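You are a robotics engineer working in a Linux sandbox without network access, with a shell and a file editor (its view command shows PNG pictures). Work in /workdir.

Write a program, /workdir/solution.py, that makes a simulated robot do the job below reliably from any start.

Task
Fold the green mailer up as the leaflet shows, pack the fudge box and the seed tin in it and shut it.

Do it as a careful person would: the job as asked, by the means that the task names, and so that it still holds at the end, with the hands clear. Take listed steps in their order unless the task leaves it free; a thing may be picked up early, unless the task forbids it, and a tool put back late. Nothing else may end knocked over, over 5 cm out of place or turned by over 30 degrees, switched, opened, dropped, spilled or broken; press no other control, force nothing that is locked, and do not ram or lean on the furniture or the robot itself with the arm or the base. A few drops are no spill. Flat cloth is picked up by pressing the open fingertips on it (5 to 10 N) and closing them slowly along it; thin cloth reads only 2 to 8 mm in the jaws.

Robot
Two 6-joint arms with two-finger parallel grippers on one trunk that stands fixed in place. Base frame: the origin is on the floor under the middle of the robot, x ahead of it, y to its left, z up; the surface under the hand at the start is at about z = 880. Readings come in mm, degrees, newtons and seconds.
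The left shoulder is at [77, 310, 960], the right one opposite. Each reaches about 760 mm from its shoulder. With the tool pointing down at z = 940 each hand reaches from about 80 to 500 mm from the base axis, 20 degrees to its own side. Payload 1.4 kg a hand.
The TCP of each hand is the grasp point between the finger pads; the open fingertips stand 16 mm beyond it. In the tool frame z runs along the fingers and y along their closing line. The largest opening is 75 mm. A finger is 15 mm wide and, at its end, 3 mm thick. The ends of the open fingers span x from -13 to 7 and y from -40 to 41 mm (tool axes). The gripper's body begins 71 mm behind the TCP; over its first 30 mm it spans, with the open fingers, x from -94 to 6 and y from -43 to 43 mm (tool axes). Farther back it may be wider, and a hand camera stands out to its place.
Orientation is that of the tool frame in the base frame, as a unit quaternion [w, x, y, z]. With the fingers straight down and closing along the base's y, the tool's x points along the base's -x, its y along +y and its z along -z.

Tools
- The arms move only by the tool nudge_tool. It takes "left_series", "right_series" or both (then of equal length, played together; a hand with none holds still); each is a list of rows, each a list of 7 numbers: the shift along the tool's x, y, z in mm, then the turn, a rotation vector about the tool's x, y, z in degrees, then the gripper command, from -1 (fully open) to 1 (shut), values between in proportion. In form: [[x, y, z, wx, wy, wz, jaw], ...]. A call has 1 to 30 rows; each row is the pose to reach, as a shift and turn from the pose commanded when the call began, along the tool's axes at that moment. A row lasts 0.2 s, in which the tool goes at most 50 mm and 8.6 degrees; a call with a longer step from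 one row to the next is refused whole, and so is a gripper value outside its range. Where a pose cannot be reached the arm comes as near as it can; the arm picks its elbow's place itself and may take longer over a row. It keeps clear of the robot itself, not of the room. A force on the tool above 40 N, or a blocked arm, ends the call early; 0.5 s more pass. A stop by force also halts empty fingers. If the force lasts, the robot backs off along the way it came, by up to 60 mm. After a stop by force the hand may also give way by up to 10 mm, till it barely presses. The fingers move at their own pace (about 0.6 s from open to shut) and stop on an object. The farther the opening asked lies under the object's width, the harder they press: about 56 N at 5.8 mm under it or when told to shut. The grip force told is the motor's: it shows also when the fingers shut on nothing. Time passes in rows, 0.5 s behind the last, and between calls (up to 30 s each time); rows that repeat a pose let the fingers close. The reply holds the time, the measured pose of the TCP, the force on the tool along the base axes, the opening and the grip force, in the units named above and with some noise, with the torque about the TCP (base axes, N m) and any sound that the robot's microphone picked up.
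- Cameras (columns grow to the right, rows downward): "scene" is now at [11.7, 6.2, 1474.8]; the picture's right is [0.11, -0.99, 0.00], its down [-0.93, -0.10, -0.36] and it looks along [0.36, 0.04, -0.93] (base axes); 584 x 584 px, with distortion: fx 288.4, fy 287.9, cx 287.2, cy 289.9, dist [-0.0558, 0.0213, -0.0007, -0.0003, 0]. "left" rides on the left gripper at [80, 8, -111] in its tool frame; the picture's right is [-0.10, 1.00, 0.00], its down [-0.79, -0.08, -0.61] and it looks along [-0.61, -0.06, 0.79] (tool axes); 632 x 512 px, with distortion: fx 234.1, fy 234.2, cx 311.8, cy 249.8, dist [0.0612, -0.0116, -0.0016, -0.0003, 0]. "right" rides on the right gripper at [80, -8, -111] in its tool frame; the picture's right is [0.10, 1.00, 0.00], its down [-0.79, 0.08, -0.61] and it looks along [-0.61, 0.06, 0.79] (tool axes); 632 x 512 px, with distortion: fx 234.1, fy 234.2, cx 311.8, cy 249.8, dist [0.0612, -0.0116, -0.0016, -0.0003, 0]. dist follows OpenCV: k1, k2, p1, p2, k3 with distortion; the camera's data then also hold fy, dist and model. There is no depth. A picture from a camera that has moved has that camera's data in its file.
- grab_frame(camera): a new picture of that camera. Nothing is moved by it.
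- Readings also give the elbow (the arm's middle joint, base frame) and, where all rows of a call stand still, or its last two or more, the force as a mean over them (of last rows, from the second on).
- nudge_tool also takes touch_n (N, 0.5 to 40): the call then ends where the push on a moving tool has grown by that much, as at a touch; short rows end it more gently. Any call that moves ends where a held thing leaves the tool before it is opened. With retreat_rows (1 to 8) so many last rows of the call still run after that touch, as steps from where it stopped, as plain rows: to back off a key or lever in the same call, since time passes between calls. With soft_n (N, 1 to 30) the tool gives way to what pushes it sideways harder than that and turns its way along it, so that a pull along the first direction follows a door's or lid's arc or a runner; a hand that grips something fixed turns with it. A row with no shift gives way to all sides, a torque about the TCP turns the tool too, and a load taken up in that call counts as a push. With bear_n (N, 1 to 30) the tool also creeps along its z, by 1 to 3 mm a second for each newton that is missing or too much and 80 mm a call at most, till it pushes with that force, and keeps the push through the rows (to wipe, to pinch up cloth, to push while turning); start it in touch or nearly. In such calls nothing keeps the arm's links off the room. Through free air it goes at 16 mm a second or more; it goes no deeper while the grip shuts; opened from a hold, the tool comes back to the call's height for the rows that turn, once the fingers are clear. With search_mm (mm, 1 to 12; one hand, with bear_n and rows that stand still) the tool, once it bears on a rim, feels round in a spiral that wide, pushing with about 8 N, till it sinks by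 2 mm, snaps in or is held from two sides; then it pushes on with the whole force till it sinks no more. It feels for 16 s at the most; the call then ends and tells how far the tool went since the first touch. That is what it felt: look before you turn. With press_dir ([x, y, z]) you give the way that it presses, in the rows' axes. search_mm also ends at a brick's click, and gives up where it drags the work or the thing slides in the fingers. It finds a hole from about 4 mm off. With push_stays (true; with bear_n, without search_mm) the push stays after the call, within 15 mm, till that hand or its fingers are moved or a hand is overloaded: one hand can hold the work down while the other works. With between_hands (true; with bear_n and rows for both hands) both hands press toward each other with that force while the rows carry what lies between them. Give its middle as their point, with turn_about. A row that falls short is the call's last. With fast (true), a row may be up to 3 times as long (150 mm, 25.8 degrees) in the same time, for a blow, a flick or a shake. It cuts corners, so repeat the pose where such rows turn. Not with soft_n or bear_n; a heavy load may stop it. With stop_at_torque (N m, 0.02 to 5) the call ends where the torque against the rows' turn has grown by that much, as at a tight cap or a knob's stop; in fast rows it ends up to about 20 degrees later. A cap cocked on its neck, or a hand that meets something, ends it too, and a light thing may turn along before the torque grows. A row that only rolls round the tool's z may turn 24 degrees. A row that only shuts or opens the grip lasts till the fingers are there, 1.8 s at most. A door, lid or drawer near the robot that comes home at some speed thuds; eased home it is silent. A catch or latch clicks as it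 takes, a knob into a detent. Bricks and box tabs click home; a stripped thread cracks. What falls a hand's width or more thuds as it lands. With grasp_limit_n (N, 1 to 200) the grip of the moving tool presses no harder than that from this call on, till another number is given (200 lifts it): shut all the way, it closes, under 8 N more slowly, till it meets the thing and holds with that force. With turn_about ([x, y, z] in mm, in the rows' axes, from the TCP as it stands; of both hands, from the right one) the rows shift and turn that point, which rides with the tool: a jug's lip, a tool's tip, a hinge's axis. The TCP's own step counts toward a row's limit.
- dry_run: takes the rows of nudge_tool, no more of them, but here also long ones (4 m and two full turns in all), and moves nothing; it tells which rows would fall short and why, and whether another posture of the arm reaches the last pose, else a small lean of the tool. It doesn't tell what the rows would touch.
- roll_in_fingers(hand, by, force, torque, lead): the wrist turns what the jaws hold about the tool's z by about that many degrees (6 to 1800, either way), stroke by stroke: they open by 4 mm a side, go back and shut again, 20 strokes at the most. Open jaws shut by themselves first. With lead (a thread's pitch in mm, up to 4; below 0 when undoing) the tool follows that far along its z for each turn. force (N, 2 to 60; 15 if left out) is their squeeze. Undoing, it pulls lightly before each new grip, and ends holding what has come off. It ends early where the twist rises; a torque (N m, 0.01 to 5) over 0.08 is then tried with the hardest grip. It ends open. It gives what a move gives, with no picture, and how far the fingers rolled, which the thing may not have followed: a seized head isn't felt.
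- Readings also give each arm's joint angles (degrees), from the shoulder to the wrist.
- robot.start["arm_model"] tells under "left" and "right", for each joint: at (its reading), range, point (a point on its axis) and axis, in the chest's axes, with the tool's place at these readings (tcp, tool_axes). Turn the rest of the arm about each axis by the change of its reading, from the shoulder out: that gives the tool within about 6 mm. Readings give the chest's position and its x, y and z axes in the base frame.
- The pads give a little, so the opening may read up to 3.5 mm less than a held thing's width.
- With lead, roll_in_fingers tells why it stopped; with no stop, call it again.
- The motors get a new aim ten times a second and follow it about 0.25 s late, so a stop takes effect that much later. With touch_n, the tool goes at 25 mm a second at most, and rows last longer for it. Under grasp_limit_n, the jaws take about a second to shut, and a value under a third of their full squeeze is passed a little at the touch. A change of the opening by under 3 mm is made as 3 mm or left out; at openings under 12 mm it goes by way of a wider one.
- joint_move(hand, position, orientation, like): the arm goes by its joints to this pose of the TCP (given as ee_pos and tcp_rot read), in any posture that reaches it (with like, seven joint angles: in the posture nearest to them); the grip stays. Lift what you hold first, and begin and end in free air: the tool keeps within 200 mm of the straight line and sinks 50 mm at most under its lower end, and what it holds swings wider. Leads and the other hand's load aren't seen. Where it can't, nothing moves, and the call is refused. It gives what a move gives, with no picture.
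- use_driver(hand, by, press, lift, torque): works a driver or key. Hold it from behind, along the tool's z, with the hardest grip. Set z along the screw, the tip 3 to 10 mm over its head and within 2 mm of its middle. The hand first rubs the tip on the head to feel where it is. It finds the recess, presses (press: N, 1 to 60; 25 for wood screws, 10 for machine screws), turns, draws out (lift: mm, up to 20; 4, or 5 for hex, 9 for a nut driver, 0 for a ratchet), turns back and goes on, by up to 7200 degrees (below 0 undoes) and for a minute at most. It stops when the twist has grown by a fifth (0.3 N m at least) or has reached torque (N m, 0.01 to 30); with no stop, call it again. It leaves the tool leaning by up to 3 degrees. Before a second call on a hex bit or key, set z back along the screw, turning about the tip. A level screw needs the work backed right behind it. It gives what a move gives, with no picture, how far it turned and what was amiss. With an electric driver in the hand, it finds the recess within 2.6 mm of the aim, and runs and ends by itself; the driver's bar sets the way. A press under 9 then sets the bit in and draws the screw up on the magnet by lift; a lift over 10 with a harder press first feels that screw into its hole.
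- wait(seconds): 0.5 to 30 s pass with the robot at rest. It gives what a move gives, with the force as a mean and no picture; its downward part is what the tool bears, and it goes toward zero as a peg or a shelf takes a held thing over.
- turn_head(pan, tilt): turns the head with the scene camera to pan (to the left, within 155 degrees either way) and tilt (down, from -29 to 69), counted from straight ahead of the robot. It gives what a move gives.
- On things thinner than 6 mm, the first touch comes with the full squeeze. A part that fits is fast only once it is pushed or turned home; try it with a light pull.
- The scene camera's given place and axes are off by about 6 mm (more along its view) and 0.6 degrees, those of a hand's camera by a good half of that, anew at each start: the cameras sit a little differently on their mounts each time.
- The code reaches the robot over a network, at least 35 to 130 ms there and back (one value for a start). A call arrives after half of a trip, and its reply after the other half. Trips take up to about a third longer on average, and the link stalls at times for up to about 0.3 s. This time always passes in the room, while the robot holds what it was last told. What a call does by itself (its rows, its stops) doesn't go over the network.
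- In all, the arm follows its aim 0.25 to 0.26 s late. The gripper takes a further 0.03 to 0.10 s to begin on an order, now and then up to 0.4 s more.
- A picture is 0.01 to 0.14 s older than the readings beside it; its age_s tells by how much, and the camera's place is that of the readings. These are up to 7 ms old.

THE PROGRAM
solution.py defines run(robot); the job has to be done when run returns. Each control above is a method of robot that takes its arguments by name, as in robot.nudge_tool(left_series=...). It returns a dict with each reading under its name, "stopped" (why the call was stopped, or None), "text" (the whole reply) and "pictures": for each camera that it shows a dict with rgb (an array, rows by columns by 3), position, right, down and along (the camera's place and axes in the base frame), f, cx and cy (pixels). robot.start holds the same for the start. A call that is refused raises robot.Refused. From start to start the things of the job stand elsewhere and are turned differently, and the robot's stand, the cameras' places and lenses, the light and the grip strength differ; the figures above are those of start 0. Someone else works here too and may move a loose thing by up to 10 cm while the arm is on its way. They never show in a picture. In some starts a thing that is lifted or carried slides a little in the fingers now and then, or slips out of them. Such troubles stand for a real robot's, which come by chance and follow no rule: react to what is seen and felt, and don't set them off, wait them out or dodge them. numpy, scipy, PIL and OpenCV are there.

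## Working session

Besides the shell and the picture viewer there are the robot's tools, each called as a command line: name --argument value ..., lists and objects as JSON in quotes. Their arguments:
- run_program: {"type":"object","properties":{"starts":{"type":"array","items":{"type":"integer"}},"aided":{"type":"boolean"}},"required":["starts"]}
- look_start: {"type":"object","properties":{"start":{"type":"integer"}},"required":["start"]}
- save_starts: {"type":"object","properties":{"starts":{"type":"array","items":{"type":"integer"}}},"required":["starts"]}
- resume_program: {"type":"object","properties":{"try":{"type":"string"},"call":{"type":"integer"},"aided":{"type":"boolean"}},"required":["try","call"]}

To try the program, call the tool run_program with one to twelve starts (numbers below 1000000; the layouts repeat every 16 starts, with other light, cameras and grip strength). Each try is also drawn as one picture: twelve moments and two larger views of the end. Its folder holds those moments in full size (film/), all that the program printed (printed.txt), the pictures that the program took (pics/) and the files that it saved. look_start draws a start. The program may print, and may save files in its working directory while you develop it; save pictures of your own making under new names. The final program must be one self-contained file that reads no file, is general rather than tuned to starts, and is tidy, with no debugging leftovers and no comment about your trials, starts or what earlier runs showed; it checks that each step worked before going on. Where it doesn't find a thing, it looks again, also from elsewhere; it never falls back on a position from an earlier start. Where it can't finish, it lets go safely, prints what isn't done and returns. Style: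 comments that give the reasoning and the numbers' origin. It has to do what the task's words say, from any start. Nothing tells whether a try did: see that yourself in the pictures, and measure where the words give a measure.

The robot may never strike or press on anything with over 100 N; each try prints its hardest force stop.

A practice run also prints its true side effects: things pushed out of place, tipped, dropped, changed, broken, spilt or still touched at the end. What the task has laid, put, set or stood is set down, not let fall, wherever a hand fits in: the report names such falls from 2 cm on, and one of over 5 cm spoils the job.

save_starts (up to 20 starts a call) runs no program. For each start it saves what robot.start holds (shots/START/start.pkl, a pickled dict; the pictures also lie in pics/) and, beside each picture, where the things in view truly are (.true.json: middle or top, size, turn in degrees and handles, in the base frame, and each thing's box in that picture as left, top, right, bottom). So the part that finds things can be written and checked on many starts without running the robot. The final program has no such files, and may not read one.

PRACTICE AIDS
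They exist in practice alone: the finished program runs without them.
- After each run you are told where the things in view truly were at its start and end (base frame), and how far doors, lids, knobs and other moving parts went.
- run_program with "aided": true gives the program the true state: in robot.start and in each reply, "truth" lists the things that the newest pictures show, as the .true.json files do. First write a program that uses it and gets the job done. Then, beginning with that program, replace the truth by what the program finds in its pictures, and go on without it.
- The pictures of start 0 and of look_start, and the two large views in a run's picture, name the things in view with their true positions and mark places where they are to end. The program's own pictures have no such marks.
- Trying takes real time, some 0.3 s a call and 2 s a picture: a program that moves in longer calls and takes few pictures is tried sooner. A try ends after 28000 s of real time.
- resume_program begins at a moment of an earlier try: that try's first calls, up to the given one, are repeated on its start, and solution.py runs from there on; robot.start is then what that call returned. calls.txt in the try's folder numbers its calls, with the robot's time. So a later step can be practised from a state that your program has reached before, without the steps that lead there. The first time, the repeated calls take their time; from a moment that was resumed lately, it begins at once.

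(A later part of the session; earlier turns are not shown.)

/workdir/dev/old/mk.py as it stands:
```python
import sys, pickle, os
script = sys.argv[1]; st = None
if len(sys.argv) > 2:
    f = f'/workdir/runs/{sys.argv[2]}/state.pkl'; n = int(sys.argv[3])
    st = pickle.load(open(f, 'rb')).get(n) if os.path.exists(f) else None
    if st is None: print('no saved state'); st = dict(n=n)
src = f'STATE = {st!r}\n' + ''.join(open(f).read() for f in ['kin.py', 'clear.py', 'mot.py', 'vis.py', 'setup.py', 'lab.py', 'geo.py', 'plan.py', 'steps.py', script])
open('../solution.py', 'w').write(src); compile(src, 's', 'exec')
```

```bash
cd /workdir; cat src/a_geometry.py src/b_arm.py src/c_mailer.py
```

```text
"""Fold the green roll-end mailer, pack the fudge box and the seed tin in it, and shut it.

The order is the leaflet's: front and back wall up, the four ears in, each side rolled over its
ears until the tabs click, the goods in, wings and tuck flap in, lid down.

The flat blank, whose shape is known, first serves to calibrate the arms and cameras. From then
on its outline is fitted in the pictures before every step (where does it lie?) and after it (did
the fold take?). Creases keep only about 55 % of a bend, so most are folded well past their goal.

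Units are mm, degrees and N. A pose is a 4 x 4 matrix. The box frame has its origin on the table
under the middle of the base, u to the right, v toward the lid and z up.
"""
import re
from itertools import product
from typing import NamedTuple

import cv2
import numpy as np
from scipy.ndimage import gaussian_filter, map_coordinates
from scipy.optimize import least_squares
from scipy.spatial import cKDTree
from scipy.spatial.transform import Rotation


class Trouble(Exception):
    """A step cannot be done, or did not work although it was repeated."""


# ---------------------------------------------------------------------------------- geometry

U, V, Z = np.eye(3)


def sind(angle):
    return np.sin(np.radians(angle))


def cosd(angle):
    return np.cos(np.radians(angle))


def pose(rotation, position):
    T = np.eye(4)
    T[:3, :3], T[:3, 3] = rotation, position
    return T


def shift(vector):
    return pose(np.eye(3), vector)


def turn(axis, angle):
    """Rotation matrix about a unit axis."""
    x, y, z = axis
    K = np.array([[0, -z, y], [z, 0, -x], [-y, x, 0]])
    return np.eye(3) + sind(angle) * K + (1 - cosd(angle)) * K @ K


def about(point, axis, angle):
    """The motion that turns about the line through a point."""
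    R = turn(axis, angle)
    return pose(R, point - R @ point)


def inv(T):
    return pose(T[:3, :3].T, -T[:3, :3].T @ T[:3, 3])


def apply(T, points):
    return np.asarray(points, float) @ T[:3, :3].T + T[:3, 3]


def to_six(T):
    """A pose as shift and rotation vector, the form of a row of nudge_tool."""
    return np.concatenate([T[:3, 3], Rotation.from_matrix(T[:3, :3]).as_rotvec(degrees=True)])


def from_six(six):
    return pose(Rotation.from_rotvec(six[3:], degrees=True).as_matrix(), six[:3])


def apart(A, B):
    """Distance and angle between two poses."""
    return np.linalg.norm(to_six(inv(A) @ B).reshape(2, 3), axis=1)


def between(A, B, share):
    return A @ from_six(share * to_six(inv(A) @ B))


def level(x, y, z, yaw):
    return pose(turn(Z, yaw), [x, y, z])


def yaw_of(T):
    return np.degrees(np.arctan2(T[1, 0], T[0, 0]))


def leaning(inward, backward, azimuth):
    """Axes of the right tool in the box frame. The fingers point down, tilted toward the box's
    middle and toward the lid. The camera rides inward (azimuth 0), in front (-90) or outward."""
    across = np.cross(-Z, [-sind(inward) / cosd(inward), sind(backward) / cosd(backward), -1])
    slope = np.linalg.norm(across)
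    tilt = turn(across / (slope + 1e-12), np.degrees(np.arctan(slope)))
    return tilt @ turn(Z, -azimuth) @ turn(V, 180)


def to_block(points, low, high):
    """Distance of points from a block that is square to the axes."""
    return np.linalg.norm(np.maximum(np.maximum(low - points, points - high), 0), axis=-1)


# -------------------------------------------------------------------------------------- arms

TIP = 16  # the fingertips stand this far beyond the TCP
OPEN = 75


class Aim(NamedTuple):
    """Where a hand is truly to be, its opening and the force that it is to exert."""
    pose: np.ndarray
    gap: float
    force: np.ndarray = np.zeros(3)

    def moved(self, motion):
        return self._replace(pose=motion @ self.pose)

    def withdrawn(self, back, up=0):
        """Drawn back along the fingers and lifted, pressing on nothing."""
        return Aim(shift(up * Z) @ self.pose @ shift(-back * Z), self.gap)

    def opened(self, gap):
        return self._replace(gap=gap)

    def pressing(self, force):
        return self._replace(force=np.asarray(force, float))


class Arm:
    """Kinematics of one arm, and the difference between where it is read and where it is."""

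    # Joints of the left arm at the angles HOME, and their ranges, from the robot's arm model.
    HOME = np.array([0, 0, 90, 0, 90, 0])
    POINTS = np.array([[60, 300, 919.1], [80, 300, 960], [80, 300, 1224],
                       [325, 300, 1284], [399, 300, 1284], [434.3, 300, 1284]])
    AXES = np.array([[0, 0, -1], [0, 1, 0], [0, 1, 0], [0, 1, 0], [0, 0, 1], [-1, 0, 0]])
    LOW = np.array([-148, -88, 2, -88, 2, -118])
    HIGH = np.array([173, 118, 175, 88, 178, 118])
    # N m per radian, from how far the hand stays behind its command under a known push.
    STIFFNESS = np.array([330, 330, 190, 20, 13, 10])
    # Sag that the motors do not see, in degrees per metre of the hand's lever. This and the tilt
    # of the mount in placed() belong to the arm's build and were measured with its camera.
    SAG = np.array([0, 1.14, 0.65, 4.5, 6.46, 0])
    # Usual size of what calibrate() finds: offsets of the six joints, a shift of the whole arm,
    # and the shift and turn of the camera on its mount.
    SPREAD = np.array([.6, .4, .5, 2.5, 1.3, 1.9, 2.5, 1.5, 1, 2, 2, 3.2, .25, .25, .2])

    def __init__(self, name, start):
        self.name = name
        self.side = 1 if name == 'left' else -1
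        self.errors = np.zeros(15)
        self.command = self.read(start)
        self.mount = inv(self.command) @ camera_pose(start['pictures'][name])
        self.aim = Aim(self.true_pose(self.command), OPEN)
        self.adrift = True  # command is a reading, which is some mm off what the robot holds

    def read(self, reply):
        w, x, y, z = reply[self.name + '_tcp_rot']
        return pose(Rotation.from_quat([x, y, z, w]).as_matrix(), reply[self.name + '_ee_pos'])

    def chain(self, angles):
        """Tool poses, joint points and joint axes for rows of joint angles."""
        angles = np.atleast_2d(angles) - self.HOME
        T = np.tile(np.eye(4), (len(angles), 1, 1))
        points, axes = [], []
        for point, axis, q in zip(self.POINTS * [1, self.side, 1],
                                  self.AXES * [self.side, 1, self.side], angles.T):
            points.append(T[:, :3, :3] @ point + T[:, :3, 3])
            axes.append(T[:, :3, :3] @ axis)
            joint = np.tile(np.eye(4), (len(angles), 1, 1))
            joint[:, :3, :3] = Rotation.from_rotvec(np.outer(q, axis), degrees=True).as_matrix()
            joint[:, :3, 3] = point - joint[:, :3, :3] @ point
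            T = T @ joint
        tool = pose(turn(V, 90), [565.3, 300 * self.side, 1240])
        return T @ tool, np.stack(points, 1), np.stack(axes, 1)

    def solve(self, T):
        """Joint angles for a tool pose, and the degrees left to the nearest limit (< 0: none)."""
        x, z = T[:3, 0], T[:3, 2]
        wrist = T[:3, 3] - 44 * x - 166.3 * z - [60, 300 * self.side, 960]
        heading = np.arctan2(wrist[1], wrist[0])
        ahead = np.array([np.cos(heading), np.sin(heading), 0])
        across = np.array([-ahead[1], ahead[0], 0])
        # Joints 2 to 4 are parallel: a two-link arm in the upright plane through the wrist.
        pitch = np.arctan2(-z[2], z @ ahead)
        out = np.hypot(wrist[0], wrist[1]) - 20 - 74 * np.cos(pitch)
        up = wrist[2] + 74 * np.sin(pitch)
        upper, fore, reach = 264, np.hypot(245, 60), np.hypot(out, up)
        bend = np.arccos(np.clip((reach**2 - upper**2 - fore**2) / (2 * upper * fore), -1, 1))
        q2 = np.arctan2(out, up) - np.arctan2(fore * np.sin(bend), upper + fore * np.cos(bend))
        q3 = bend + np.arctan2(60, 245)
        q4 = (pitch - q2 - q3 + 1.5 * np.pi) % (2 * np.pi) - np.pi
        q5 = np.pi / 2 + self.side * np.arcsin(np.clip(z @ across, -1, 1))
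        x0 = -ahead * np.sin(pitch) - Z * np.cos(pitch)
        roll = np.arctan2(-T[:3, 1] @ x0, x @ x0)
        q = np.degrees([-self.side * heading, q2, q3, q4, q5, -self.side * roll])
        return q, min((q - self.LOW).min(), (self.HIGH - q).min(), (upper + fore - reach) / 1.5)

    def torques(self, q, point, force):
        """Joint torques (N m) of a force at a point that is given in the tool frame."""
        (T,), (points,), (axes,) = self.chain(q)
        return np.cross(axes, apply(T, point) - points) @ force / 1000

    def offsets(self, q):
        return self.errors[:6] + self.SAG * self.torques(q, [-44, 0, -110], -Z)

    def placed(self):
        """Where the arm as a whole truly stands. The joint offsets are made up for at one
        posture, hand down in front of the shoulder, so the tool is read rightly there."""
        posture = np.array([0, 20, 80, 80, 90, 0])
        read, true = self.chain([posture, posture + self.errors[:6]])[0][:, :3, 3]
        return shift(self.errors[6:9] + [-0.5, 0, 2.8] + read - true) @ about(read, V, -1.13)

    def true_pose(self, read):
        q = self.solve(read)[0]
        return self.placed() @ self.chain(q + self.offsets(q))[0][0]

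    def true_camera(self, read_camera):
        return self.true_pose(read_camera @ inv(self.mount)) @ self.mount @ from_six(self.errors[9:])

    def angles_for(self, aim):
        """The joint angles to command, and the degrees left to a limit. The joints are soft, so
        a force is had by aiming past the spot."""
        q, margin = self.solve(inv(self.placed()) @ aim.pose)
        q += np.degrees(self.torques(q, TIP * Z, aim.force) / self.STIFFNESS) - self.offsets(q)
        return q, min(margin, (q - self.LOW).min(), (self.HIGH - q).min())

    def command_for(self, aim):
        q, margin = self.angles_for(aim)
        if margin < -1:
            raise Trouble(f'the {self.name} hand cannot reach')
        return self.chain(q)[0][0]

    def balls(self, angles, gap, load=()):
        """Centres (for each row of angles) and radii of balls that cover hand and forearm."""
        fingers = [(x, side * (gap / 2 + half), z, half + 5) for side in (-1, 1)
                   for x, z, half in ((-1, 10, 2), (-4, -6, 4), (-9, -24, 8), (-16, -46, 12))]
        rack = [(x, y, -84, 19) for x in (-79, -56, -32, -9) for y in (-29, 0, 29)]
        rest = [(-44, 0, -115, 33), (-44, 0, -145, 33), (10, 0, -135, 12), (45, 0, -135, 14),
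                (87, 8 * self.side, -121, 24)]
        hand = np.array(fingers + rack + rest + list(load), float)
        T, joints, _ = self.chain(angles)
        on_hand = hand[:, :3] @ T[:, :3, :3].transpose(0, 2, 1) + T[:, None, :3, 3]
        on_arm = [joints[:, 4]] + [joints[:, 3] + t * (joints[:, 2] - joints[:, 3])
                                   for t in (0, .2, .4, .6, .8)]
        return (np.concatenate([on_hand, np.stack(on_arm, 1)], 1),
                np.concatenate([hand[:, 3], [40, 45, 38, 38, 38, 38]]))


def self_clearance(centres, radii, other):
    """Room of each ball beyond the 38 mm that the robot keeps from its own shoulder plate and
    from the balls of its other arm."""
    to_plate = to_block(centres, np.array([-81, -420, 873]), np.array([145, 420, 893]))
    to_other = np.linalg.norm(centres[..., None, :] - other[0], axis=-1) - other[1]
    return np.minimum(to_plate, to_other.min(-1)) - radii - 38


# ------------------------------------------------------------------------------------ mailer

CARD = 2.9  # thickness


class Panel:
    """One stiff piece of the blank: the crease that joins it to its parent, and its outline."""

    def __init__(self, parent, hinge, axis, outline):
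        self.parent, self.hinge, self.axis = parent, np.array([*hinge, CARD / 2]), axis
        corners = np.array(outline, np.float32)
        if cv2.contourArea(corners, oriented=True) < 0:
            corners = corners[::-1].copy()
        rim, along = [], []
        for a, b in zip(corners, np.roll(corners, -1, axis=0)):
            length = np.linalg.norm(b - a)
            count = int(length / 6) + 1
            rim += [a + (b - a) * (k + 0.5) / count for k in range(count)]
            along += [(b - a) / length] * count
        (u0, v0), (u1, v1) = corners.min(0), corners.max(0)
        grid = [p for p in product(np.arange(u0 + 4, u1, 9), np.arange(v0 + 4, v1, 9))
                if cv2.pointPolygonTest(corners, (float(p[0]), float(p[1])), False) > 0]
        self.corners, self.rim, self.cloud = (
            np.insert(np.array(p, float), 2, CARD / 2, axis=1) for p in (corners, rim, rim + grid))
        self.along = np.insert(np.array(along, float), 2, 0, axis=1)


def die_cut():
    """The panels as they lie flat, measured in hand-camera pictures. Parents come first."""
    def whole(half):
        return half + [(-u, v) for u, v in half[::-1]]

    notch = [(4, -120.8), (9, -124.8), (11, -131)]
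    panels = {
        # While the back wall is bent but little, the lid outweighs the base and tips it up.
        'base': Panel(None, (0, 66.5), -U, whole([(108.4, -66.5), (108.4, 66.5)])),
        'front': Panel('base', (0, -66.5), -U, whole(notch + [(105, -131), (105, -66.5)])),
        'back': Panel('base', (0, 66.5), U, whole([(105, 66.5), (105, 131.5)])),
        'lid': Panel('back', (0, 131.5), U, whole([(97.3, 131.5), (97.3, 261.5)])),
        'flap': Panel('lid', (0, 261.5), U,
                      whole([(91.7, 261.5), (91.7, 301), (86, 315), (71, 322)]))}
    for side, sign in (('left', -1), ('right', 1)):
        for name, parent, outline in (
                ('front ear', 'front',
                 [(105, -129.3), (143, -126.3), (167, -112.7), (167, -69.7), (105, -69.7)]),
                ('back ear', 'back',
                 [(105, 69.7), (167, 69.7), (167, 113), (143, 126.7), (105, 129.6)]),
                ('outer wall', 'base',
                 [(108.4, -67.6), (173.4, -67.6), (173.4, 67.6), (108.4, 67.6)]),
                ('wall top', side + ' outer wall',
                 [(173.4, -63.3), (180, -63.3), (180, 63.3), (173.4, 63.3)]),
                ('inner wall', side + ' wall top',
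                 [(180, -63), (243.2, -60.4), (243.2, 60.4), (180, 63)]),
                ('wing', 'lid', [(97.3, 135.3), (112, 139.7), (125.2, 149.7), (136, 162.5),
                                 (152.5, 189.5), (152.5, 236.7), (97.3, 255.6)])):
            panels[f'{side} {name}'] = Panel(parent, (sign * outline[0][0], 0), -sign * V,
                                             [(sign * u, v) for u, v in outline])
    return panels


PANELS = die_cut()


def folded(name, folds):
    """The motion that takes a panel from the flat blank to where these fold angles put it."""
    if name is None:
        return np.eye(4)
    panel = PANELS[name]
    return folded(panel.parent, folds) @ about(panel.hinge, panel.axis, folds.get(name, 0))


class Box(NamedTuple):
    """The mailer's pose on the table and the angle of each crease (0: flat)."""
    pose: np.ndarray
    folds: dict

    def frames(self):
        frames = {None: self.pose}
        for name, panel in PANELS.items():
            frames[name] = frames[panel.parent] @ about(panel.hinge, panel.axis,
                                                        self.folds.get(name, 0))
        return [frames[name] for name in PANELS]

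    def cloud(self):
        return np.vstack([apply(F, p.cloud) for F, p in zip(self.frames(), PANELS.values())])

    def bent(self, folds):
        return Box(self.pose, {**self.folds, **folds})

    def slid(self, du, dv, angle):
        return Box(self.pose @ level(du, dv, 0, angle), self.folds)

    def aim(self, arm, tip, axes, gap=0, force=(0, 0, 0)):
        """An aim from the point between the fingertips, the tool's axes and a force in the box
        frame. They are written for the right hand and mirrored for the left one."""
        mirror = np.array([-arm.side, 1, 1])
        axes = mirror[:, None] * axes * [1, -arm.side, 1]
        return Aim(self.pose @ pose(axes, mirror * tip - TIP * axes[:, 2]), gap,
                   self.pose[:3, :3] @ (mirror * force))
```

```bash
cd /workdir; cat src/e_motion.py; cat dev/wrap.py dev/mk.py dev/x2.py; grep -l -i "back" dev/old/*.py
```

```text
# ------------------------------------------------------------------------------------ motion

def plan_route(arm, first, last, room):
    """Rows of joint angles from first to last that keep the hand's balls 28 mm from everything,
    or less near the two ends. room gives each ball's clearance for rows of angles."""
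    lever = np.array([7, 7, 6, 5, 3.5, 2.5])  # mm that a degree of each joint moves the hand
    at_first, at_last = room(np.array([first, last]))

    def trace(via, step):
        corners = np.vstack([first, via, last])
        way = np.cumsum(np.r_[0, np.linalg.norm(np.diff(corners, axis=0) * lever, axis=1) + 1e-6])
        along = np.linspace(0, way[-1], int(way[-1] / step) + 3)
        return np.column_stack([np.interp(along, way, q) for q in corners.T]), along

    def judge(via):
        angles, along = trace(via, 22)
        gain = 0.2 * along[:, None]
        wanted = np.minimum(28, np.minimum(at_first + gain, at_last + gain[::-1]))
        short = np.maximum(wanted - room(angles), 0).max(1)
        return along[-1] + 2 * (short**2).sum(), short.max(), via

    # Three corners are shaken at random: now as detours of the tool, now as small changes.
    rng = np.random.default_rng(0)
    ends = arm.chain([first, last])[0]
    cost, short, via = judge(first + np.outer([.2, .5, .8], last - first))
    for k in range(1200):
        if short < 4 and (k == 0 or k > 330):
            break
        if k % 400 < 120:
            shares = np.sort(rng.choice([0, .25, .5, .75, 1], 3))
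            detours = rng.uniform([-130, -60, 0], [40, 60, 150]) * rng.random((3, 1))
            trial = [arm.solve(shift(d) @ between(*ends, s))[0] for s, d in zip(shares, detours)]
        else:
            corners = np.vstack([first, via, last])
            straighter = ((corners[:-2] + corners[2:]) / 2 - via) * rng.random(6)
            shake = rng.normal(size=6) * rng.choice([12, 35, 90]) / lever
            trial = via + (shake if k % 2 else straighter) * rng.choice([0, .5, 1], size=(3, 1))
        cost, short, via = min((cost, short, via), judge(np.clip(trial, arm.LOW + 4, arm.HIGH - 4)),
                               key=lambda verdict: verdict[0])
    if short > 18:
        raise Trouble(f'there is no free way for the {arm.name} hand')
    return trace(via, 4)[0]


class Body:
    """The robot: moves its two arms round the mailer and takes its pictures."""

    def __init__(self, robot):
        self.robot, self.reply = robot, robot.start
        self.left, self.right = self.arms = [Arm(name, robot.start) for name in ('left', 'right')]
        self.scene_error = np.eye(4)
        # Until it is found, only the height counts: that of an ordinary table.
        self.box = Box(level(400, 150, 740, -90), {})

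    def other(self, arm):
        return self.right if arm is self.left else self.left

    def width(self, arm):
        return self.reply[arm.name + '_width']

    def lag(self, arm):
        """How far the fingertips stand off their aim; in free air the height is good to 1 mm."""
        return apply(arm.true_pose(arm.read(self.reply)), TIP * Z) - apply(arm.aim.pose, TIP * Z)

    def picture(self, camera):
        return View(self.robot.grab_frame(camera=camera)['pictures'][camera])

    def view(self, arm=None):
        """A picture of an arm's camera or of the scene camera, from where that truly is."""
        view = self.picture(arm.name if arm else 'scene')
        view.pose = arm.true_camera(view.pose) if arm else view.pose @ self.scene_error
        return view

    def ease(self, stance):
        """The least room that the aims of a stance (by arm) leave: degrees to a joint's limit, or
        mm to the robot itself, or from the table to all of the hand behind the fingers."""
        rooms, balls = [], {arm: (np.zeros((1, 3)), 0) for arm in self.arms}
        for arm, aim in stance.items():
            angles, margin = arm.angles_for(aim)
            (centres,), radii = arm.balls(angles, aim.gap)
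            balls[arm] = centres, radii
            rooms += [margin - 5, (centres[:, 2] - radii)[8:].min() - self.box.pose[2, 3]]
        return min(rooms + [self_clearance(*balls[arm], balls[self.other(arm)]).min()
                            for arm in stance])

    def choose(self, options, stances, least=-5):
        """The first option whose stances leave ample room, or else the one that leaves most. The
        room may be a little below 0, because the balls are about 5 mm bigger than the hand."""
        best, most = None, least
        for option in options:
            room = np.inf
            for stance in stances(option):
                room = min(room, self.ease(stance))
                if room <= most:
                    break
            else:
                best, most = option, room
                if most > 10:
                    break
        if best is None:
            raise Trouble('it is out of reach')
        return best

    def play(self, rows, **options):
        """Send rows of aims (by arm); the shorter series holds its last aim."""
        count = max(map(len, rows.values()))
        rows = {arm: aims + aims[-1:] * (count - len(aims)) for arm, aims in rows.items()}
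        commands = {arm: [arm.command_for(aim) for aim in aims] for arm, aims in rows.items()}
        for first in range(0, count, 30):
            part = range(first, min(first + 30, count))
            self.reply = self.robot.nudge_tool(**options, **{
                arm.name + '_series': [[*to_six(inv(arm.command) @ commands[arm][k]).tolist(),
                                        float(1 - 2 * rows[arm][k].gap / OPEN)] for k in part]
                for arm in rows})
            for arm in rows:
                arm.aim, arm.command = rows[arm][part[-1]], commands[arm][part[-1]]
            if self.reply['stopped'] or 'out of reach' in self.reply['text']:
                # The robot now counts its rows from where the hands have got to.
                for arm in rows:
                    arm.command, arm.adrift = arm.read(self.reply), True
                    arm.aim = Aim(arm.true_pose(arm.command), arm.aim.gap)
                # Jaws that slide along a panel look to the robot as if they had lost it.
                slid = re.search(r'row (\d+) .*held thing left', self.reply['text'])
                if not slid:
                    raise Trouble(self.reply['stopped'] or 'a hand fell short of its aim')
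                done = first + int(slid[1]) - 1
                return self.move({arm: aims[done:] for arm, aims in rows.items()}, **options)

    def move(self, ways, step=20, swing=7, hold=0, **options):
        """Take each arm straight through its aims, by at most step mm and swing degrees in a row
        (0.2 s), and stay for hold rows. An aim's opening is asked for all the way to it."""
        rows = {arm: [] for arm in ways}
        for arm, aims in ways.items():
            for last, aim in zip([arm.aim] + aims, aims):
                span = apart(arm.command_for(last), arm.command_for(aim))
                count = int((span / [step, swing]).max()) + 1
                rows[arm] += [Aim(between(last.pose, aim.pose, share), aim.gap,
                                  last.force + share * (aim.force - last.force))
                              for share in np.arange(1, count + 1) / count]
        count = max(map(len, rows.values())) + hold
        self.play({arm: aims + aims[-1:] * (count - len(aims)) for arm, aims in rows.items()},
                  **options)

    def travel(self, arm, goal, load=()):
        """Take a hand through free air to a goal. load: balls that cover what it carries."""
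        cloud = cKDTree(self.box.cloud()[::3])
        other = self.other(arm)
        (others,), other_radii = other.balls(other.solve(other.aim.pose)[0], other.aim.gap)
        gap = max(self.width(arm), goal.gap)

        def room(angles):
            centres, radii = arm.balls(angles, gap, load)
            # Besides the mailer: the goods on the table (30 mm high), and the room to the right
            # of the table and behind the work, where the counter and the leaflet stand.
            to_things = np.min([cloud.query(centres, distance_upper_bound=90)[0],
                                centres[..., 2] - self.box.pose[2, 3] - 30,
                                to_block(centres, [-999, -999, 0], [999, -470, 960]),
                                to_block(centres, [680, -999, 0], [999, 999, 1000])], axis=0)
            to_self = self_clearance(centres, radii, (others[::2], other_radii[::2]))
            return np.minimum(to_things - radii, to_self + 13)

        arm.command_for(goal)  # raises if it is out of reach
        poses = arm.chain(plan_route(arm, arm.solve(arm.aim.pose)[0], arm.solve(goal.pose)[0],
                                     room))[0]
        # Fast rows of up to 70 mm and 17 degrees, with a soft start and end.
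        way = np.cumsum([0] + [(apart(*pair) / [70, 17]).max() for pair in zip(poses, poses[1:])])
        time = np.linspace(0, 1, int(way[-1] * 1.25) + 3)[1:-1]
        stations = way[-1] * (0.55 * time + 0.45 * (1 - np.cos(np.pi * time)) / 2)
        rows = [Aim(poses[k], goal.gap) for k in np.searchsorted(way, stations)]
        self.play({arm: rows + [goal] * 2}, fast=True)
        if arm.adrift:
            # Only this call takes a pose outright, so it brings the two commands together again.
            x, y, z, w = Rotation.from_matrix(arm.command[:3, :3]).as_quat().tolist()
            self.reply = self.robot.joint_move(
                hand=arm.name, position=arm.command[:3, 3].tolist(), orientation=[w, x, y, z],
                like=self.reply[arm.name + '_joint angles'])
            arm.adrift = False

    def release(self, arm, gap=38):
        """Stop pressing, open the jaws and draw the hand back along its fingers."""
        loose = Aim(arm.aim.pose, max(gap, arm.aim.gap))
        back, up = self.choose([(60, 5), (45, 25), (20, 50), (0, 5)],
                               lambda way: [{arm: loose.withdrawn(*way)}])
        self.move({arm: [loose] * 3 + [loose.withdrawn(back, up)]}, step=25, grasp_limit_n=200)



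# ======================================================================== development wrapper
import builtins, pickle, sys, time, zlib, base64, traceback
np.set_printoptions(precision=1, suppress=True, linewidth=250)
NAMES = {'front wall': 'front', 'back wall': 'back', 'lid': 'lid', 'tuck flap': 'flap'}
for _w in ('left', 'right'):
    NAMES.update({f'{_w} {k}': f'{_w} {k}' for k in ('front ear', 'back ear', 'outer wall', 'wall top', 'inner wall')}); NAMES[f'{_w} lid wing'] = f'{_w} wing'
SHORT = {n: 'TILT' if n == 'base' else ''.join(w[0] for w in n.split()).upper() if ' ' in n else n[:2].upper() for n in PANELS}
def log(*a):
    with open('log.txt', 'a') as f: builtins.print(*a, file=f)
def print(*a): log('!!', *a); builtins.print(*a)
FINE = 1.5
def ints(v): return '[' + ' '.join(f'{x:.1f}' if FINE < 1 else str(int(round(x))) for x in v) + ']'

class Spy:
    def __init__(s, robot):
        s.robot, s.start, s.Refused, s.n, s.p = robot, robot.start, robot.Refused, 0, None
        s.ang, s.shown, s.things, s.t, s.pending = {}, {}, {}, robot.start['t'], None; s.note(robot.start)
    def note(s, r):
        s.t = r.get('t', s.t); s.fresh = set()
        for t in r.get('truth', []):
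            s.things[t['name']] = t
            if 'now' in t and t['name'][13:] in NAMES: s.ang[NAMES[t['name'][13:]]] = t['now']; s.fresh.add(NAMES[t['name'][13:]])
    def flush(s):
        if not s.pending: return
        (n, where, r, hands), s.pending = s.pending, None; p = s.p; Mi = inv(p.box.pose); out = f'[{n} {r["t"]:.0f}] {where}'
        for arm in p.arms:
            if arm.name in hands:
                at = apply(Mi @ arm.true_pose(arm.read(r)), TIP * Z)
                out += f" {arm.name[0]}{ints(at)} d{ints(apply(Mi @ arm.aim.pose, TIP * Z) - at)} F{ints(Mi[:3, :3] @ r[arm.name + '_force'])} w{r[arm.name + '_width']:.1f}"
        m = s.things.get('green mailer')
        if m:
            ms = f" M{ints(m['centre'])}{m['yaw']:.0f}".replace('.0', '') + (f"/{m['tilt']}" if m.get('tilt') else '')
            if ms != s.__dict__.get('ms'): out += ms; s.ms = ms
        for k, a in s.ang.items():
            if abs(a - s.shown.get(k, 0)) > FINE: out += f' {SHORT[k]}={a:.{int(FINE < 1)}f}'; s.shown[k] = a
        log(out)
        extra = [l for l in r['text'].split('\n') if not l.startswith(('t:', 'stops so far', 'left_', 'right_', 'chest', 'head', 'truth')) and 'joints allow' not in l]
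        if extra: log('   >>', ' | '.join(extra)[:330])
    def __getattr__(s, name):
        def call(**k):
            s.flush(); f = sys._getframe(1); chain = []
            while f and f.f_code.co_name != 'run':
                if f.f_code.co_name not in ('play', 'move', 'step', '<lambda>', 'call'): chain.append(f'{f.f_code.co_name}:{f.f_lineno}' if not chain else f.f_code.co_name)
                f = f.f_back
            try: r = getattr(s.robot, name)(**k)
            except s.Refused as e: log('   REFUSED', name, chain, e); raise
            finally: s.n += 1
            s.note(r)
            if name != 'grab_frame': s.pending = (s.n, '<'.join(chain[:2]), r, [h for h in ('left', 'right') if h + '_series' in k or k.get('hand') == h])
            return r
        return call

class Dev(Packer):
    def picture(s, camera):
        v = super().picture(camera); v.tag = (s.robot.n, camera); return v
    def view(s, arm=None):
        v = super().view(arm); s.taken.append((v.tag, v.pose.copy())); return v
    def look(s):
        s.taken = []; before, seen = s.box, s.seen; t0 = time.time(); super().look(); r = s.robot; m = r.things.get('green mailer')
        where = sys._getframe(1).f_code.co_name; out = f'   look {r.n} {where} moved{to_six(inv(before.pose) @ s.box.pose)[[0, 1, 5]]}'
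        if m: out += f" err{to_six(inv(level(*m['centre'][:2], 740, m['yaw'])) @ s.box.pose)[[0, 1, 5]]}"
        for k in PANELS:
            if before.folds.get(k, 0) != seen.get(k, 0) or (m and abs(s.fold(k) - r.ang.get(k, 0)) > 5): out += f' {SHORT[k]}={s.fold(k):.0f}/{r.ang.get(k, 0):.0f}'
        log(out + f' {time.time() - t0:.0f}s')
        s.looks.append(dict(n=r.n, where=where, views=s.taken, pose=before.pose, folds=before.folds, seen=seen, truth=dict(r.ang), M=m, out=tuple(s.box), things={k: r.things.get(k) for k in GOODS}))
        pickle.dump(s.looks, open('looks.pkl', 'wb'))
    def save(s, k):
        d = dict(k=k, n=s.robot.n, arms=[dict(errors=a.errors, command=a.command, mount=a.mount, aim=tuple(a.aim), adrift=a.adrift) for a in s.arms], box=tuple(s.box), ang=dict(s.robot.ang),
                 rest={n: v for n, v in s.__dict__.items() if n not in ('robot', 'reply', 'left', 'right', 'arms', 'box', 'table', 'looks', 'states', 'taken')}, table=(s.table.centre, np.clip(s.table.map, 0, 60).astype(np.uint8)), t=s.robot.t)
        s.states[k] = d; pickle.dump(s.states, open('state.pkl', 'wb'))
    def load(s, d):
        for a, e in zip(s.arms, d['arms']): a.__dict__.update(e); a.aim = Aim(*e['aim'])
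        s.box = Box(*d['box']); s.__dict__.update(d['rest']); s.table = Table.__new__(Table); s.table.centre, s.table.map = d['table'][0], d['table'][1].astype(np.float32)
        s.robot.n = d['n']; s.robot.ang = {**d['ang'], **s.robot.ang}; s.robot.shown = dict(s.robot.ang)

def run(robot):
    spy = Spy(robot); first = 0
    if STATES:
        states = pickle.loads(zlib.decompress(base64.b64decode(STATES)))
        d = min(states, key=lambda d: np.abs(d['arms'][0]['command'][:3, 3] - robot.start['left_ee_pos']).sum() + abs(d['t'] - robot.start['t']) * 10)
        spy.start = dict(robot.start, pictures={h: dict(right=U, down=V, along=Z, position=Z) for h in ('left', 'right')})
    p = spy.p = Dev(spy); p.looks, p.states, p.taken = [], {}, []
    try:
        if STATES: p.load(d); first = d['k']
        else:
            p.get_ready(); spy.flush(); m = spy.things.get('green mailer')
            log('CAL', *[a.errors.round(1).tolist() for a in p.arms], m and to_six(inv(level(*m['centre'][:2], 740, m['yaw'])) @ p.box.pose))
        if 'experiment' in globals(): experiment(p); spy.flush(); return
        for k, step in enumerate(p.steps()):
            if first <= k <= LAST:
                spy.flush(); log(f'== {k} {step[0]} from call {spy.n} t={spy.t:.0f}'); p.save(k); p.step(*step)
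        spy.flush(); log(f'== {LAST + 1} end from call {spy.n} t={spy.t:.0f}'); p.save(LAST + 1)
    except Exception as e:
        spy.flush(); log('FAILED', traceback.format_exc().splitlines()[-1], [f'{f.name}:{f.lineno}' for f in traceback.extract_tb(e.__traceback__)][1:])
"""mk.py final | mk.py LAST [try:step ...]"""
import sys, glob, pickle, zlib, base64
src = ''.join(open(f).read() + '\n' for f in sorted(glob.glob('/workdir/src/[a-z]_*.py')))
import re
src = re.sub(r'\n{4,}', '\n\n\n', src).rstrip() + '\n'
if sys.argv[1] != 'final':
    states = []
    extra = ''.join(open(a).read() for a in sys.argv[2:] if a.endswith('.py'))
    for a in [a for a in sys.argv[2:] if not a.endswith('.py')]:
        t, k = a.split(':'); d = pickle.load(open(f'/workdir/runs/{t}/state.pkl', 'rb'))[int(k)]; states.append(d); print(t, 'call', d['n'])
    blob = base64.b64encode(zlib.compress(pickle.dumps(states))).decode() if states else ''
    src += open('/workdir/dev/wrap.py').read() + f'\nLAST = {int(sys.argv[1])}\nSTATES = {blob!r}\n' + extra
compile(src, 's', 'exec'); open('/workdir/solution.py', 'w').write(src)

FINE = 0.3
def experiment(s):
    arm, holder = s.right, s.left
    def on_arc(posture, angle, force, off=0, drop=0):
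        lean, azimuth, yaw = posture
        point = np.array([80, 66.5 - 197.5 * cosd(angle) - off, 197.5 * sind(angle) - drop])
        axes = turn(Z, yaw) @ turn(U, 6) @ leaning(lean, 0, azimuth)
        corner = 7 * np.sign(axes[2, 0])
        return s.aim(arm, point + corner * axes[:, 0] + 37.5 * (turn(Z, yaw) @ turn(U, 6))[:, 1], axes, OPEN, force * V)
    hold = lambda f=0: s.on_one_finger(holder, np.array([-40, 86, 1.4]), -1, 0, (40, 180, 0), -5, (0, -f, -22))
    s.approach({holder: lambda: hold().withdrawn(0, 45), arm: lambda: on_arc((40, 0, 25), 0, 0, 15, -45)}); s.move({holder: [hold().withdrawn(0, 3), hold()]})
    for posture in ((40, 0, 25), (28, 0, 25), (12, 0, 25), (28, 0, 0)):
        A = lambda *a, **k: on_arc(posture, *a, **k)
        if s.ease({arm: A(0, 0, 15)}) < -5: log('** no', posture, s.ease({arm: A(0, 0, 15)})); continue
        s.move({arm: [A(0, 0, 15, -10)]}, step=15)
        for drop in range(-4, 11, 3):
            s.move({arm: [A(0, 0, 15, drop)]}, hold=1)
            if s.lag(arm)[2] > 2: break
        drop -= s.lag(arm)[2]
        z = lambda: apply(inv(s.box.pose) @ arm.true_pose(arm.read(s.reply)), TIP * Z)
        F = lambda: ints((s.box.pose[:3, :3].T @ s.reply["right_force"])[1:])
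        out = f'** {posture} table at {-drop:.1f}'
        s.move({arm: [A(0, 10, drop=drop + d) for d in (1, 1, 5)], holder: [hold(4)]}, step=12, hold=1)
        out += f' lag={s.box.pose[:3, :3].T @ s.lag(arm)} F={F()}'
        s.move({arm: [A(k, 10, drop=drop) for k in (2, 5, 8)]}); out += f" BA={s.robot.ang['back']:.1f} FR={s.robot.ang['front']:.1f}"
        log(out)
        s.move({arm: [A(4, 5, drop=drop), A(0, 0, 15, -10)], holder: [hold()]}, step=20)
dev/old/c3.py
dev/old/e11.py
dev/old/e16.py
dev/old/e17.py
dev/old/e18.py
dev/old/e19.py
dev/old/e20.py
dev/old/e21.py
dev/old/e22.py
dev/old/e24.py
dev/old/e26.py
dev/old/e29.py
dev/old/e30.py
dev/old/e32.py
dev/old/e33.py
dev/old/e35.py
dev/old/p1.py
dev/old/p10.py
dev/old/p12.py
dev/old/p13.py
dev/old/p2.py
dev/old/p3.py
dev/old/p4.py
dev/old/p5.py
dev/old/p6.py
dev/old/p7.py
dev/old/p8.py
dev/old/p9.py
dev/old/t4.py
dev/old/t5.py
```

```bash
cd /workdir; cat src/d_vision.py
```

```text
# ------------------------------------------------------------------------------------ vision

# (G - R) / (G + R + 20) is about 0.2 on the card, -0.14 on the wood and 0 on the grey robot,
# in light and in shade. An edge between card and wood is therefore never the robot's.
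GREEN, WOOD = 0.08, -0.045


def camera_pose(picture):
    axes = np.array([picture['right'], picture['down'], picture['along']], float).T
    return pose(Rotation.from_matrix(axes).as_matrix(), picture['position'])


class View:
    """A picture and the pose of the camera that took it."""

    def __init__(self, picture):
        self.rgb = picture['rgb'].astype(np.float32)
        self.pose = camera_pose(picture)
        self.focal = np.array([picture['f'], picture['fy']])
        self.centre = np.array([picture['cx'], picture['cy']])
        self.lens = picture['dist']
        red, green, blue = np.moveaxis(self.rgb, 2, 0)
        self.green = gaussian_filter((green - red) / (green + red + 20), 0.6)
        # The goods are told by comparing with the wood, which takes out light and colour cast. The
        # cream box has 2.4 times its blue (the board 1.2), the tin 1.4 to 3 times its yellowness.
        wood, yellow = self.green < WOOD, (green - blue) / (green + blue + 20)
        self.goods = {'fudge box': blue > 1.6 * np.median(blue[wood]),
                      'seed tin': (yellow > 1.3 * np.median(yellow[wood])) & (self.green < 0.03)}
        self.votes = (self.green > GREEN).astype(np.float32) - (self.green < WOOD)

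    def project(self, points, camera=None):
        c = apply(inv(self.pose if camera is None else camera), points)
        depth = np.maximum(c[..., 2], 20)
        x, y = c[..., 0] / depth, c[..., 1] / depth
        k1, k2, p1, p2, k3 = self.lens
        r2 = np.minimum(x * x + y * y, 4)  # the polynomial folds back outside the picture
        radial = 1 + r2 * (k1 + r2 * (k2 + r2 * k3))
        return self.centre + self.focal * np.stack(
            [x * radial + 2 * p1 * x * y + p2 * (r2 + 2 * x * x),
             y * radial + p1 * (r2 + 2 * y * y) + 2 * p2 * x * y], -1)

    def from_above(self, image, centre, cell, count):
        """An image of this view as it falls on the level plane through centre (rows along y)."""
        steps = np.arange(-count, count + 1) * cell
        x, y = np.meshgrid(steps, steps)
        pixels = self.project(centre + np.stack([x, y, 0 * x], -1)).astype(np.float32)
        return cv2.remap(image, pixels[..., 0], pixels[..., 1], cv2.INTER_LINEAR)

    def mask(self, box):
        mask = np.zeros(self.green.shape, np.uint8)
        for frame, panel in zip(box.frames(), PANELS.values()):
            rim = self.project(apply(frame, panel.rim))
            cv2.fillPoly(mask, [np.round(rim * 8).astype(np.int32)], 1, shift=3)
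        return mask

    def agreement(self, box):
        """Green pixels less wood pixels inside the box's outline, as square mm at its distance."""
        scale = np.linalg.norm(box.pose[:3, 3] - self.pose[:3, 3]) / self.focal[0]
        return float(self.votes[self.mask(box) > 0].sum()) * scale**2

    def outline(self, box, reach):
        """Match the box's outline with steps from green to wood within reach pixels of it.
        Returns, for each match, its panel, its point on it, the pixel and the normal there."""
        rows = []
        for k, (frame, panel) in enumerate(zip(box.frames(), PANELS.values())):
            # Cut edges are brown, so the green ends at the rim of the face that the camera sees.
            facing = np.sign(apply(inv(frame), self.pose[:3, 3])[2] - CARD / 2)
            rim = panel.rim + facing * CARD / 2 * Z
            pixel = self.project(apply(frame, rim))
            along = self.project(apply(frame, rim + panel.along)) - pixel
            normal = facing * along[:, ::-1] * [-1, 1]
            normal /= np.linalg.norm(normal, axis=1, keepdims=True) + 1e-9
            ahead = apply(inv(self.pose) @ frame, rim)[:, 2] > 40
            rows.append(np.column_stack([np.full(len(rim), k), rim, pixel, normal])[ahead])
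        rows = np.vstack(rows)

        def scan(image, rows, steps, **options):
            at = rows[:, None, 4:6] + rows[:, None, 6:] * steps[:, None]
            return map_coordinates(image, [at[..., 1], at[..., 0]], **options)

        covered = scan(self.mask(box), rows, np.array([-3, 2.5, 4.5]), order=0, cval=2)
        rows = rows[(covered == [1, 0, 0]).all(1)]
        steps = np.arange(-reach - 3, reach + 3.1, 0.5)
        g = scan(self.green, rows, steps, order=1)
        is_edge = (g[:, :-12] > GREEN) & (np.minimum(g[:, 12:], g[:, 9:-3]) < WOOD)
        drop, steps = (g[:, 4:-8] - g[:, 8:-4]) * is_edge, steps[6:-6]
        best = (drop * (1 - 0.3 * np.abs(steps) / reach)).argmax(1)
        # The middle of the drop, to a fraction of a pixel.
        weight = np.maximum(drop - drop[np.arange(len(rows)), best, None] / 2, 0)
        weight *= np.abs(steps - steps[best, None]) < 2
        found = (drop.max(1) > 0.05) & (best > 0) & (best < len(steps) - 1)
        rows, weight = rows[found], weight[found]
        pixel = rows[:, 4:6] + rows[:, 6:] * (weight @ steps / weight.sum(1))[:, None]
        return rows[:, 0].astype(int), rows[:, 1:4], pixel, rows[:, 6:]


def search(view, votes, start, faces, half, angles, cell):
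    """Slide a thing from the pose start by up to half mm and turn it by each angle, for the best
    match of its faces with the votes (1 on it, -1 beside it). Returns score and pose."""
    eye, centre = view.pose[:3, 3], start[:3, 3]
    size, extra = int(1.2 * np.abs(np.vstack(faces)).max() / cell) + 8, int(half / cell)
    seen = view.from_above(votes, centre, cell, size + extra)
    best = (-1, start)
    for angle in angles:
        trial = start @ level(0, 0, 0, angle)
        shape = np.zeros((2 * size + 1,) * 2, np.uint8)
        for face in faces:
            rays = apply(trial, face) - eye
            cast = eye + rays * (centre[2] - eye[2]) / rays[:, 2:] - centre
            cv2.fillPoly(shape, [np.round((cast[:, :2] / cell + size) * 8).astype(np.int32)], 1,
                         shift=3)
        template = 2 * shape.astype(np.float32) - cv2.dilate(shape, np.ones((11, 11)))
        scores = cv2.matchTemplate(seen, template, cv2.TM_CCORR) / np.abs(template).sum()
        _, score, _, (i, j) = cv2.minMaxLoc(scores)
        if score > best[0]:
            best = (score, shift([(i - extra) * cell, (j - extra) * cell, 0]) @ trial)
    return best


def search_box(view, box, half, angles, cell=5):
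    faces = [apply(folded(name, box.folds), panel.corners) for name, panel in PANELS.items()]
    score, found = search(view, view.votes, box.pose, faces, half, angles, cell)
    return score, Box(found, box.folds)


def fit_box(views, box, slide, bends, slack, reaches=(12, 8, 5, 3, 3)):
    """Fit the box's outline to the views. slide (mm, mm, degrees), bends (degrees, by crease) and
    slack (mm, degrees) say how far box, creases and cameras may be from where they are thought
    to be. The views' poses are corrected in place. Returns the box, the number of matches and the
    covariance of the last camera's pose."""
    names = list(bends)
    spread = np.concatenate([slide, list(bends.values()), np.tile(np.repeat(slack, 3), len(views))])
    cameras = [view.pose for view in views]
    x = np.zeros(len(spread))

    def unpack(x):
        p = x * spread
        folds = {name: box.folds.get(name, 0) + d for name, d in zip(names, p[3:])}
        nudges = p[3 + len(names):].reshape(-1, 6)
        return box.slid(*p[:3]).bent(folds), [C @ from_six(d) for C, d in zip(cameras, nudges)]

    def misses(x):
        trial, poses = unpack(x)
        frames = np.array(trial.frames())
        out = []
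        for view, camera, (panel, point, pixel, normal) in zip(views, poses, matches):
            points = np.einsum('nij,nj->ni', frames[panel, :3, :3], point) + frames[panel, :3, 3]
            out.append(((view.project(points, camera) - pixel) * normal).sum(1))
        return np.concatenate(out)

    fitted = box
    for reach in reaches:
        matches = [view.outline(fitted, reach) for view in views]
        miss = misses(x)
        slopes = np.column_stack([(misses(x + 1e-3 * e) - miss) / 1e-3 for e in np.eye(len(x))])
        step = np.zeros(len(x))
        for _ in range(6):
            # Neighbouring matches err together, so each counts as good to 1.5 pixels only.
            weight = 1 / (1 + ((miss + slopes @ step) / (reach / 4))**2) / 1.5**2
            information = (slopes.T * weight) @ slopes + np.eye(len(x))
            step = -np.linalg.solve(information, (slopes.T * weight) @ miss + x)
        x += step
        fitted, poses = unpack(x)
        for view, camera in zip(views, poses):
            view.pose = camera
    covariance = np.linalg.inv(information) * np.outer(spread, spread)
    return fitted, int((np.abs(misses(x)) < 1.5).sum()), covariance[-6:, -6:]


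def track(views, box, expected):
    """The box as the views (the scene's first) show it now. expected names the creases that were
    worked on, with the angle that each should have."""
    def agreement(trial):
        return sum(view.agreement(trial) for view in views)

    before, box = box, box.bent(expected)
    # It normally moves by a few mm, but someone may have pushed it by up to 100 mm.
    here = search_box(views[0], box, 5, [0])[0]
    score, found = search_box(views[0], box, 120, np.arange(-24, 25, 4))
    if score > here + 0.06:
        box = found
    for name, goal in expected.items():
        # Try every angle that the crease can have been left at; where the pictures are silent,
        # 3 square mm a degree decide for the expected one.
        low, high = sorted([before.folds.get(name, 0), goal])
        angles = np.arange(low - 6, high + 19, 4)
        scores = [agreement(box.bent({name: a})) - 3 * abs(a - goal) for a in angles]
        box = box.bent({name: angles[np.argmax(scores)]})
    bends = {name: 8 if name in expected else 2.5 for name in PANELS}
    if box.folds.get('base', 0) < 3:
        box = box.bent({'base': 0})
        del bends['base']
    return fit_box(views, box, (8, 8, 3), bends, (1, 0.15))[0]


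GOODS = {'fudge box': np.array([105, 50, 20]), 'seed tin': np.array([80, 52, 19])}
BOARD = 9  # height of the board that the goods lie on


def find_good(view, name, near, half):
    """The pose of a good's middle, at the height of the pose near and within half mm of it."""
    own = view.goods[name].astype(np.uint8)
    # The print on the lids is some 4 mm wide; fill it in.
    blot = int(6 * view.focal[0] / np.linalg.norm(near[:3, 3] - view.pose[:3, 3])) // 2 * 2 + 3
    votes = 2 * cv2.morphologyEx(own, cv2.MORPH_CLOSE, np.ones((blot, blot))).astype(np.float32) - 1
    face = [GOODS[name] * [(.5, .5, 0), (-.5, .5, 0), (-.5, -.5, 0), (.5, -.5, 0)]]
    rough = search(view, votes, near, face, half, np.arange(-90, 90, 10), 4)[1]
    score, found = search(view, votes, rough, face, 9, np.arange(-9, 10, 1.5), 1.5)
    return found if score > 0.5 else None


class Table:
    """Where the table top is bare or lies under the mailer, as the scene camera shows it."""

    CELL, COUNT = 4, 180

    def __init__(self, view, box):
        self.centre = box.pose[:3, 3]
        wood = (view.green < WOOD) & ~np.any(list(view.goods.values()), axis=0)
        bare = view.from_above(wood | view.mask(box), self.centre, self.CELL, self.COUNT)
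        # Knots in the wood and blurred edges are narrower than any thing.
        bare = cv2.morphologyEx(bare, cv2.MORPH_CLOSE, np.ones((5, 5)))
        # The robot's shoulder plate hides what is nearer than x = 225. Nothing stands there.
        bare[:, :self.COUNT + int((225 - self.centre[0]) / self.CELL)] = 1
        self.map = cv2.distanceTransform(bare, cv2.DIST_L2, 5) * self.CELL

    def room(self, points):
        """The least distance from these points to another thing or to the table's edge."""
        cells = (points - self.centre)[:, 1::-1] / self.CELL + self.COUNT
        return map_coordinates(self.map, cells.T, order=1).min()


FINGERTIPS = np.array([[5.9, -39.4, 15], [5.9, 39.4, 15]])  # the open tips as the camera sees them


def find_fingertips(views, mount):
    """Pixels of the two tips: what stays grey in all views while the table behind it changes."""
    colour = np.mean([np.abs(view.rgb[..., 1] - view.rgb[..., 0]) for view in views], 0)
    tips = []
    for guess in views[0].project(FINGERTIPS, mount):
        left, top = np.round(guess).astype(int) - 16
        patch = cv2.resize(colour[top:top + 33, left:left + 33], None, fx=4, fy=4)
        grey = patch < np.percentile(patch, [5, 70]).mean()
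        labels = cv2.connectedComponents(grey.astype(np.uint8))[1]
        ys, xs = np.nonzero(labels == np.bincount(labels[grey]).argmax())
        tips.append([left + (xs[ys < ys.min() + 8].mean() + 0.5) / 4 - 0.5,
                     top + ys.min() / 4 - 0.5])
    return np.array(tips)


def calibrate(shots, box):
    """Find each arm's errors from its camera's views of the flat blank and of its own fingertips.
    shots maps an arm to its views. Returns the blank as both arms together place it."""
    sightings, tips = [], {}
    for arm, views in shots.items():
        tips[arm] = find_fingertips(views, arm.mount)
        for view in views:
            read = view.pose
            found = search_box(view, box, 70, np.arange(-8, 9, 2), cell=4)[1]
            view.pose = box.pose @ inv(found.pose) @ read
            _, count, covariance = fit_box([view], box, (0, 0, 0), {}, (15, 4), (14, 8, 4, 3, 3))
            if count > 90:
                # No arm model is better than about 0.5 mm and 0.1 degrees.
                covariance += np.diag(np.repeat([0.5, 0.1], 3)**2)
                weight = np.linalg.cholesky(np.linalg.inv(covariance)).T
                sightings.append((arm, read, inv(view.pose) @ box.pose, weight))
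        if sum(sighting[0] is arm for sighting in sightings) < 2:
            raise Trouble(f'the {arm.name} camera does not see the blank well enough')

    def misses(x):
        out = [x]
        for arm, errors in zip(shots, x[4:].reshape(-1, 15)):
            arm.errors = errors * arm.SPREAD
            seen = shots[arm][0].project(FINGERTIPS, arm.mount @ from_six(arm.errors[9:]))
            out.append((seen - tips[arm]).ravel() / 0.5)
        for arm, read, blank_in_camera, weight in sightings:
            out.append(weight @ to_six(blank_in_camera @ inv(blank(x)) @ arm.true_camera(read)))
        return np.concatenate(out)

    def blank(x):
        return box.pose @ level(*x[:4] * [30, 30, 30, 5])

    x = least_squares(misses, np.zeros(4 + 15 * len(shots)), loss='soft_l1', f_scale=2).x
    misses(x)  # leaves the best errors in the arms
    return Box(blank(x), {})
```

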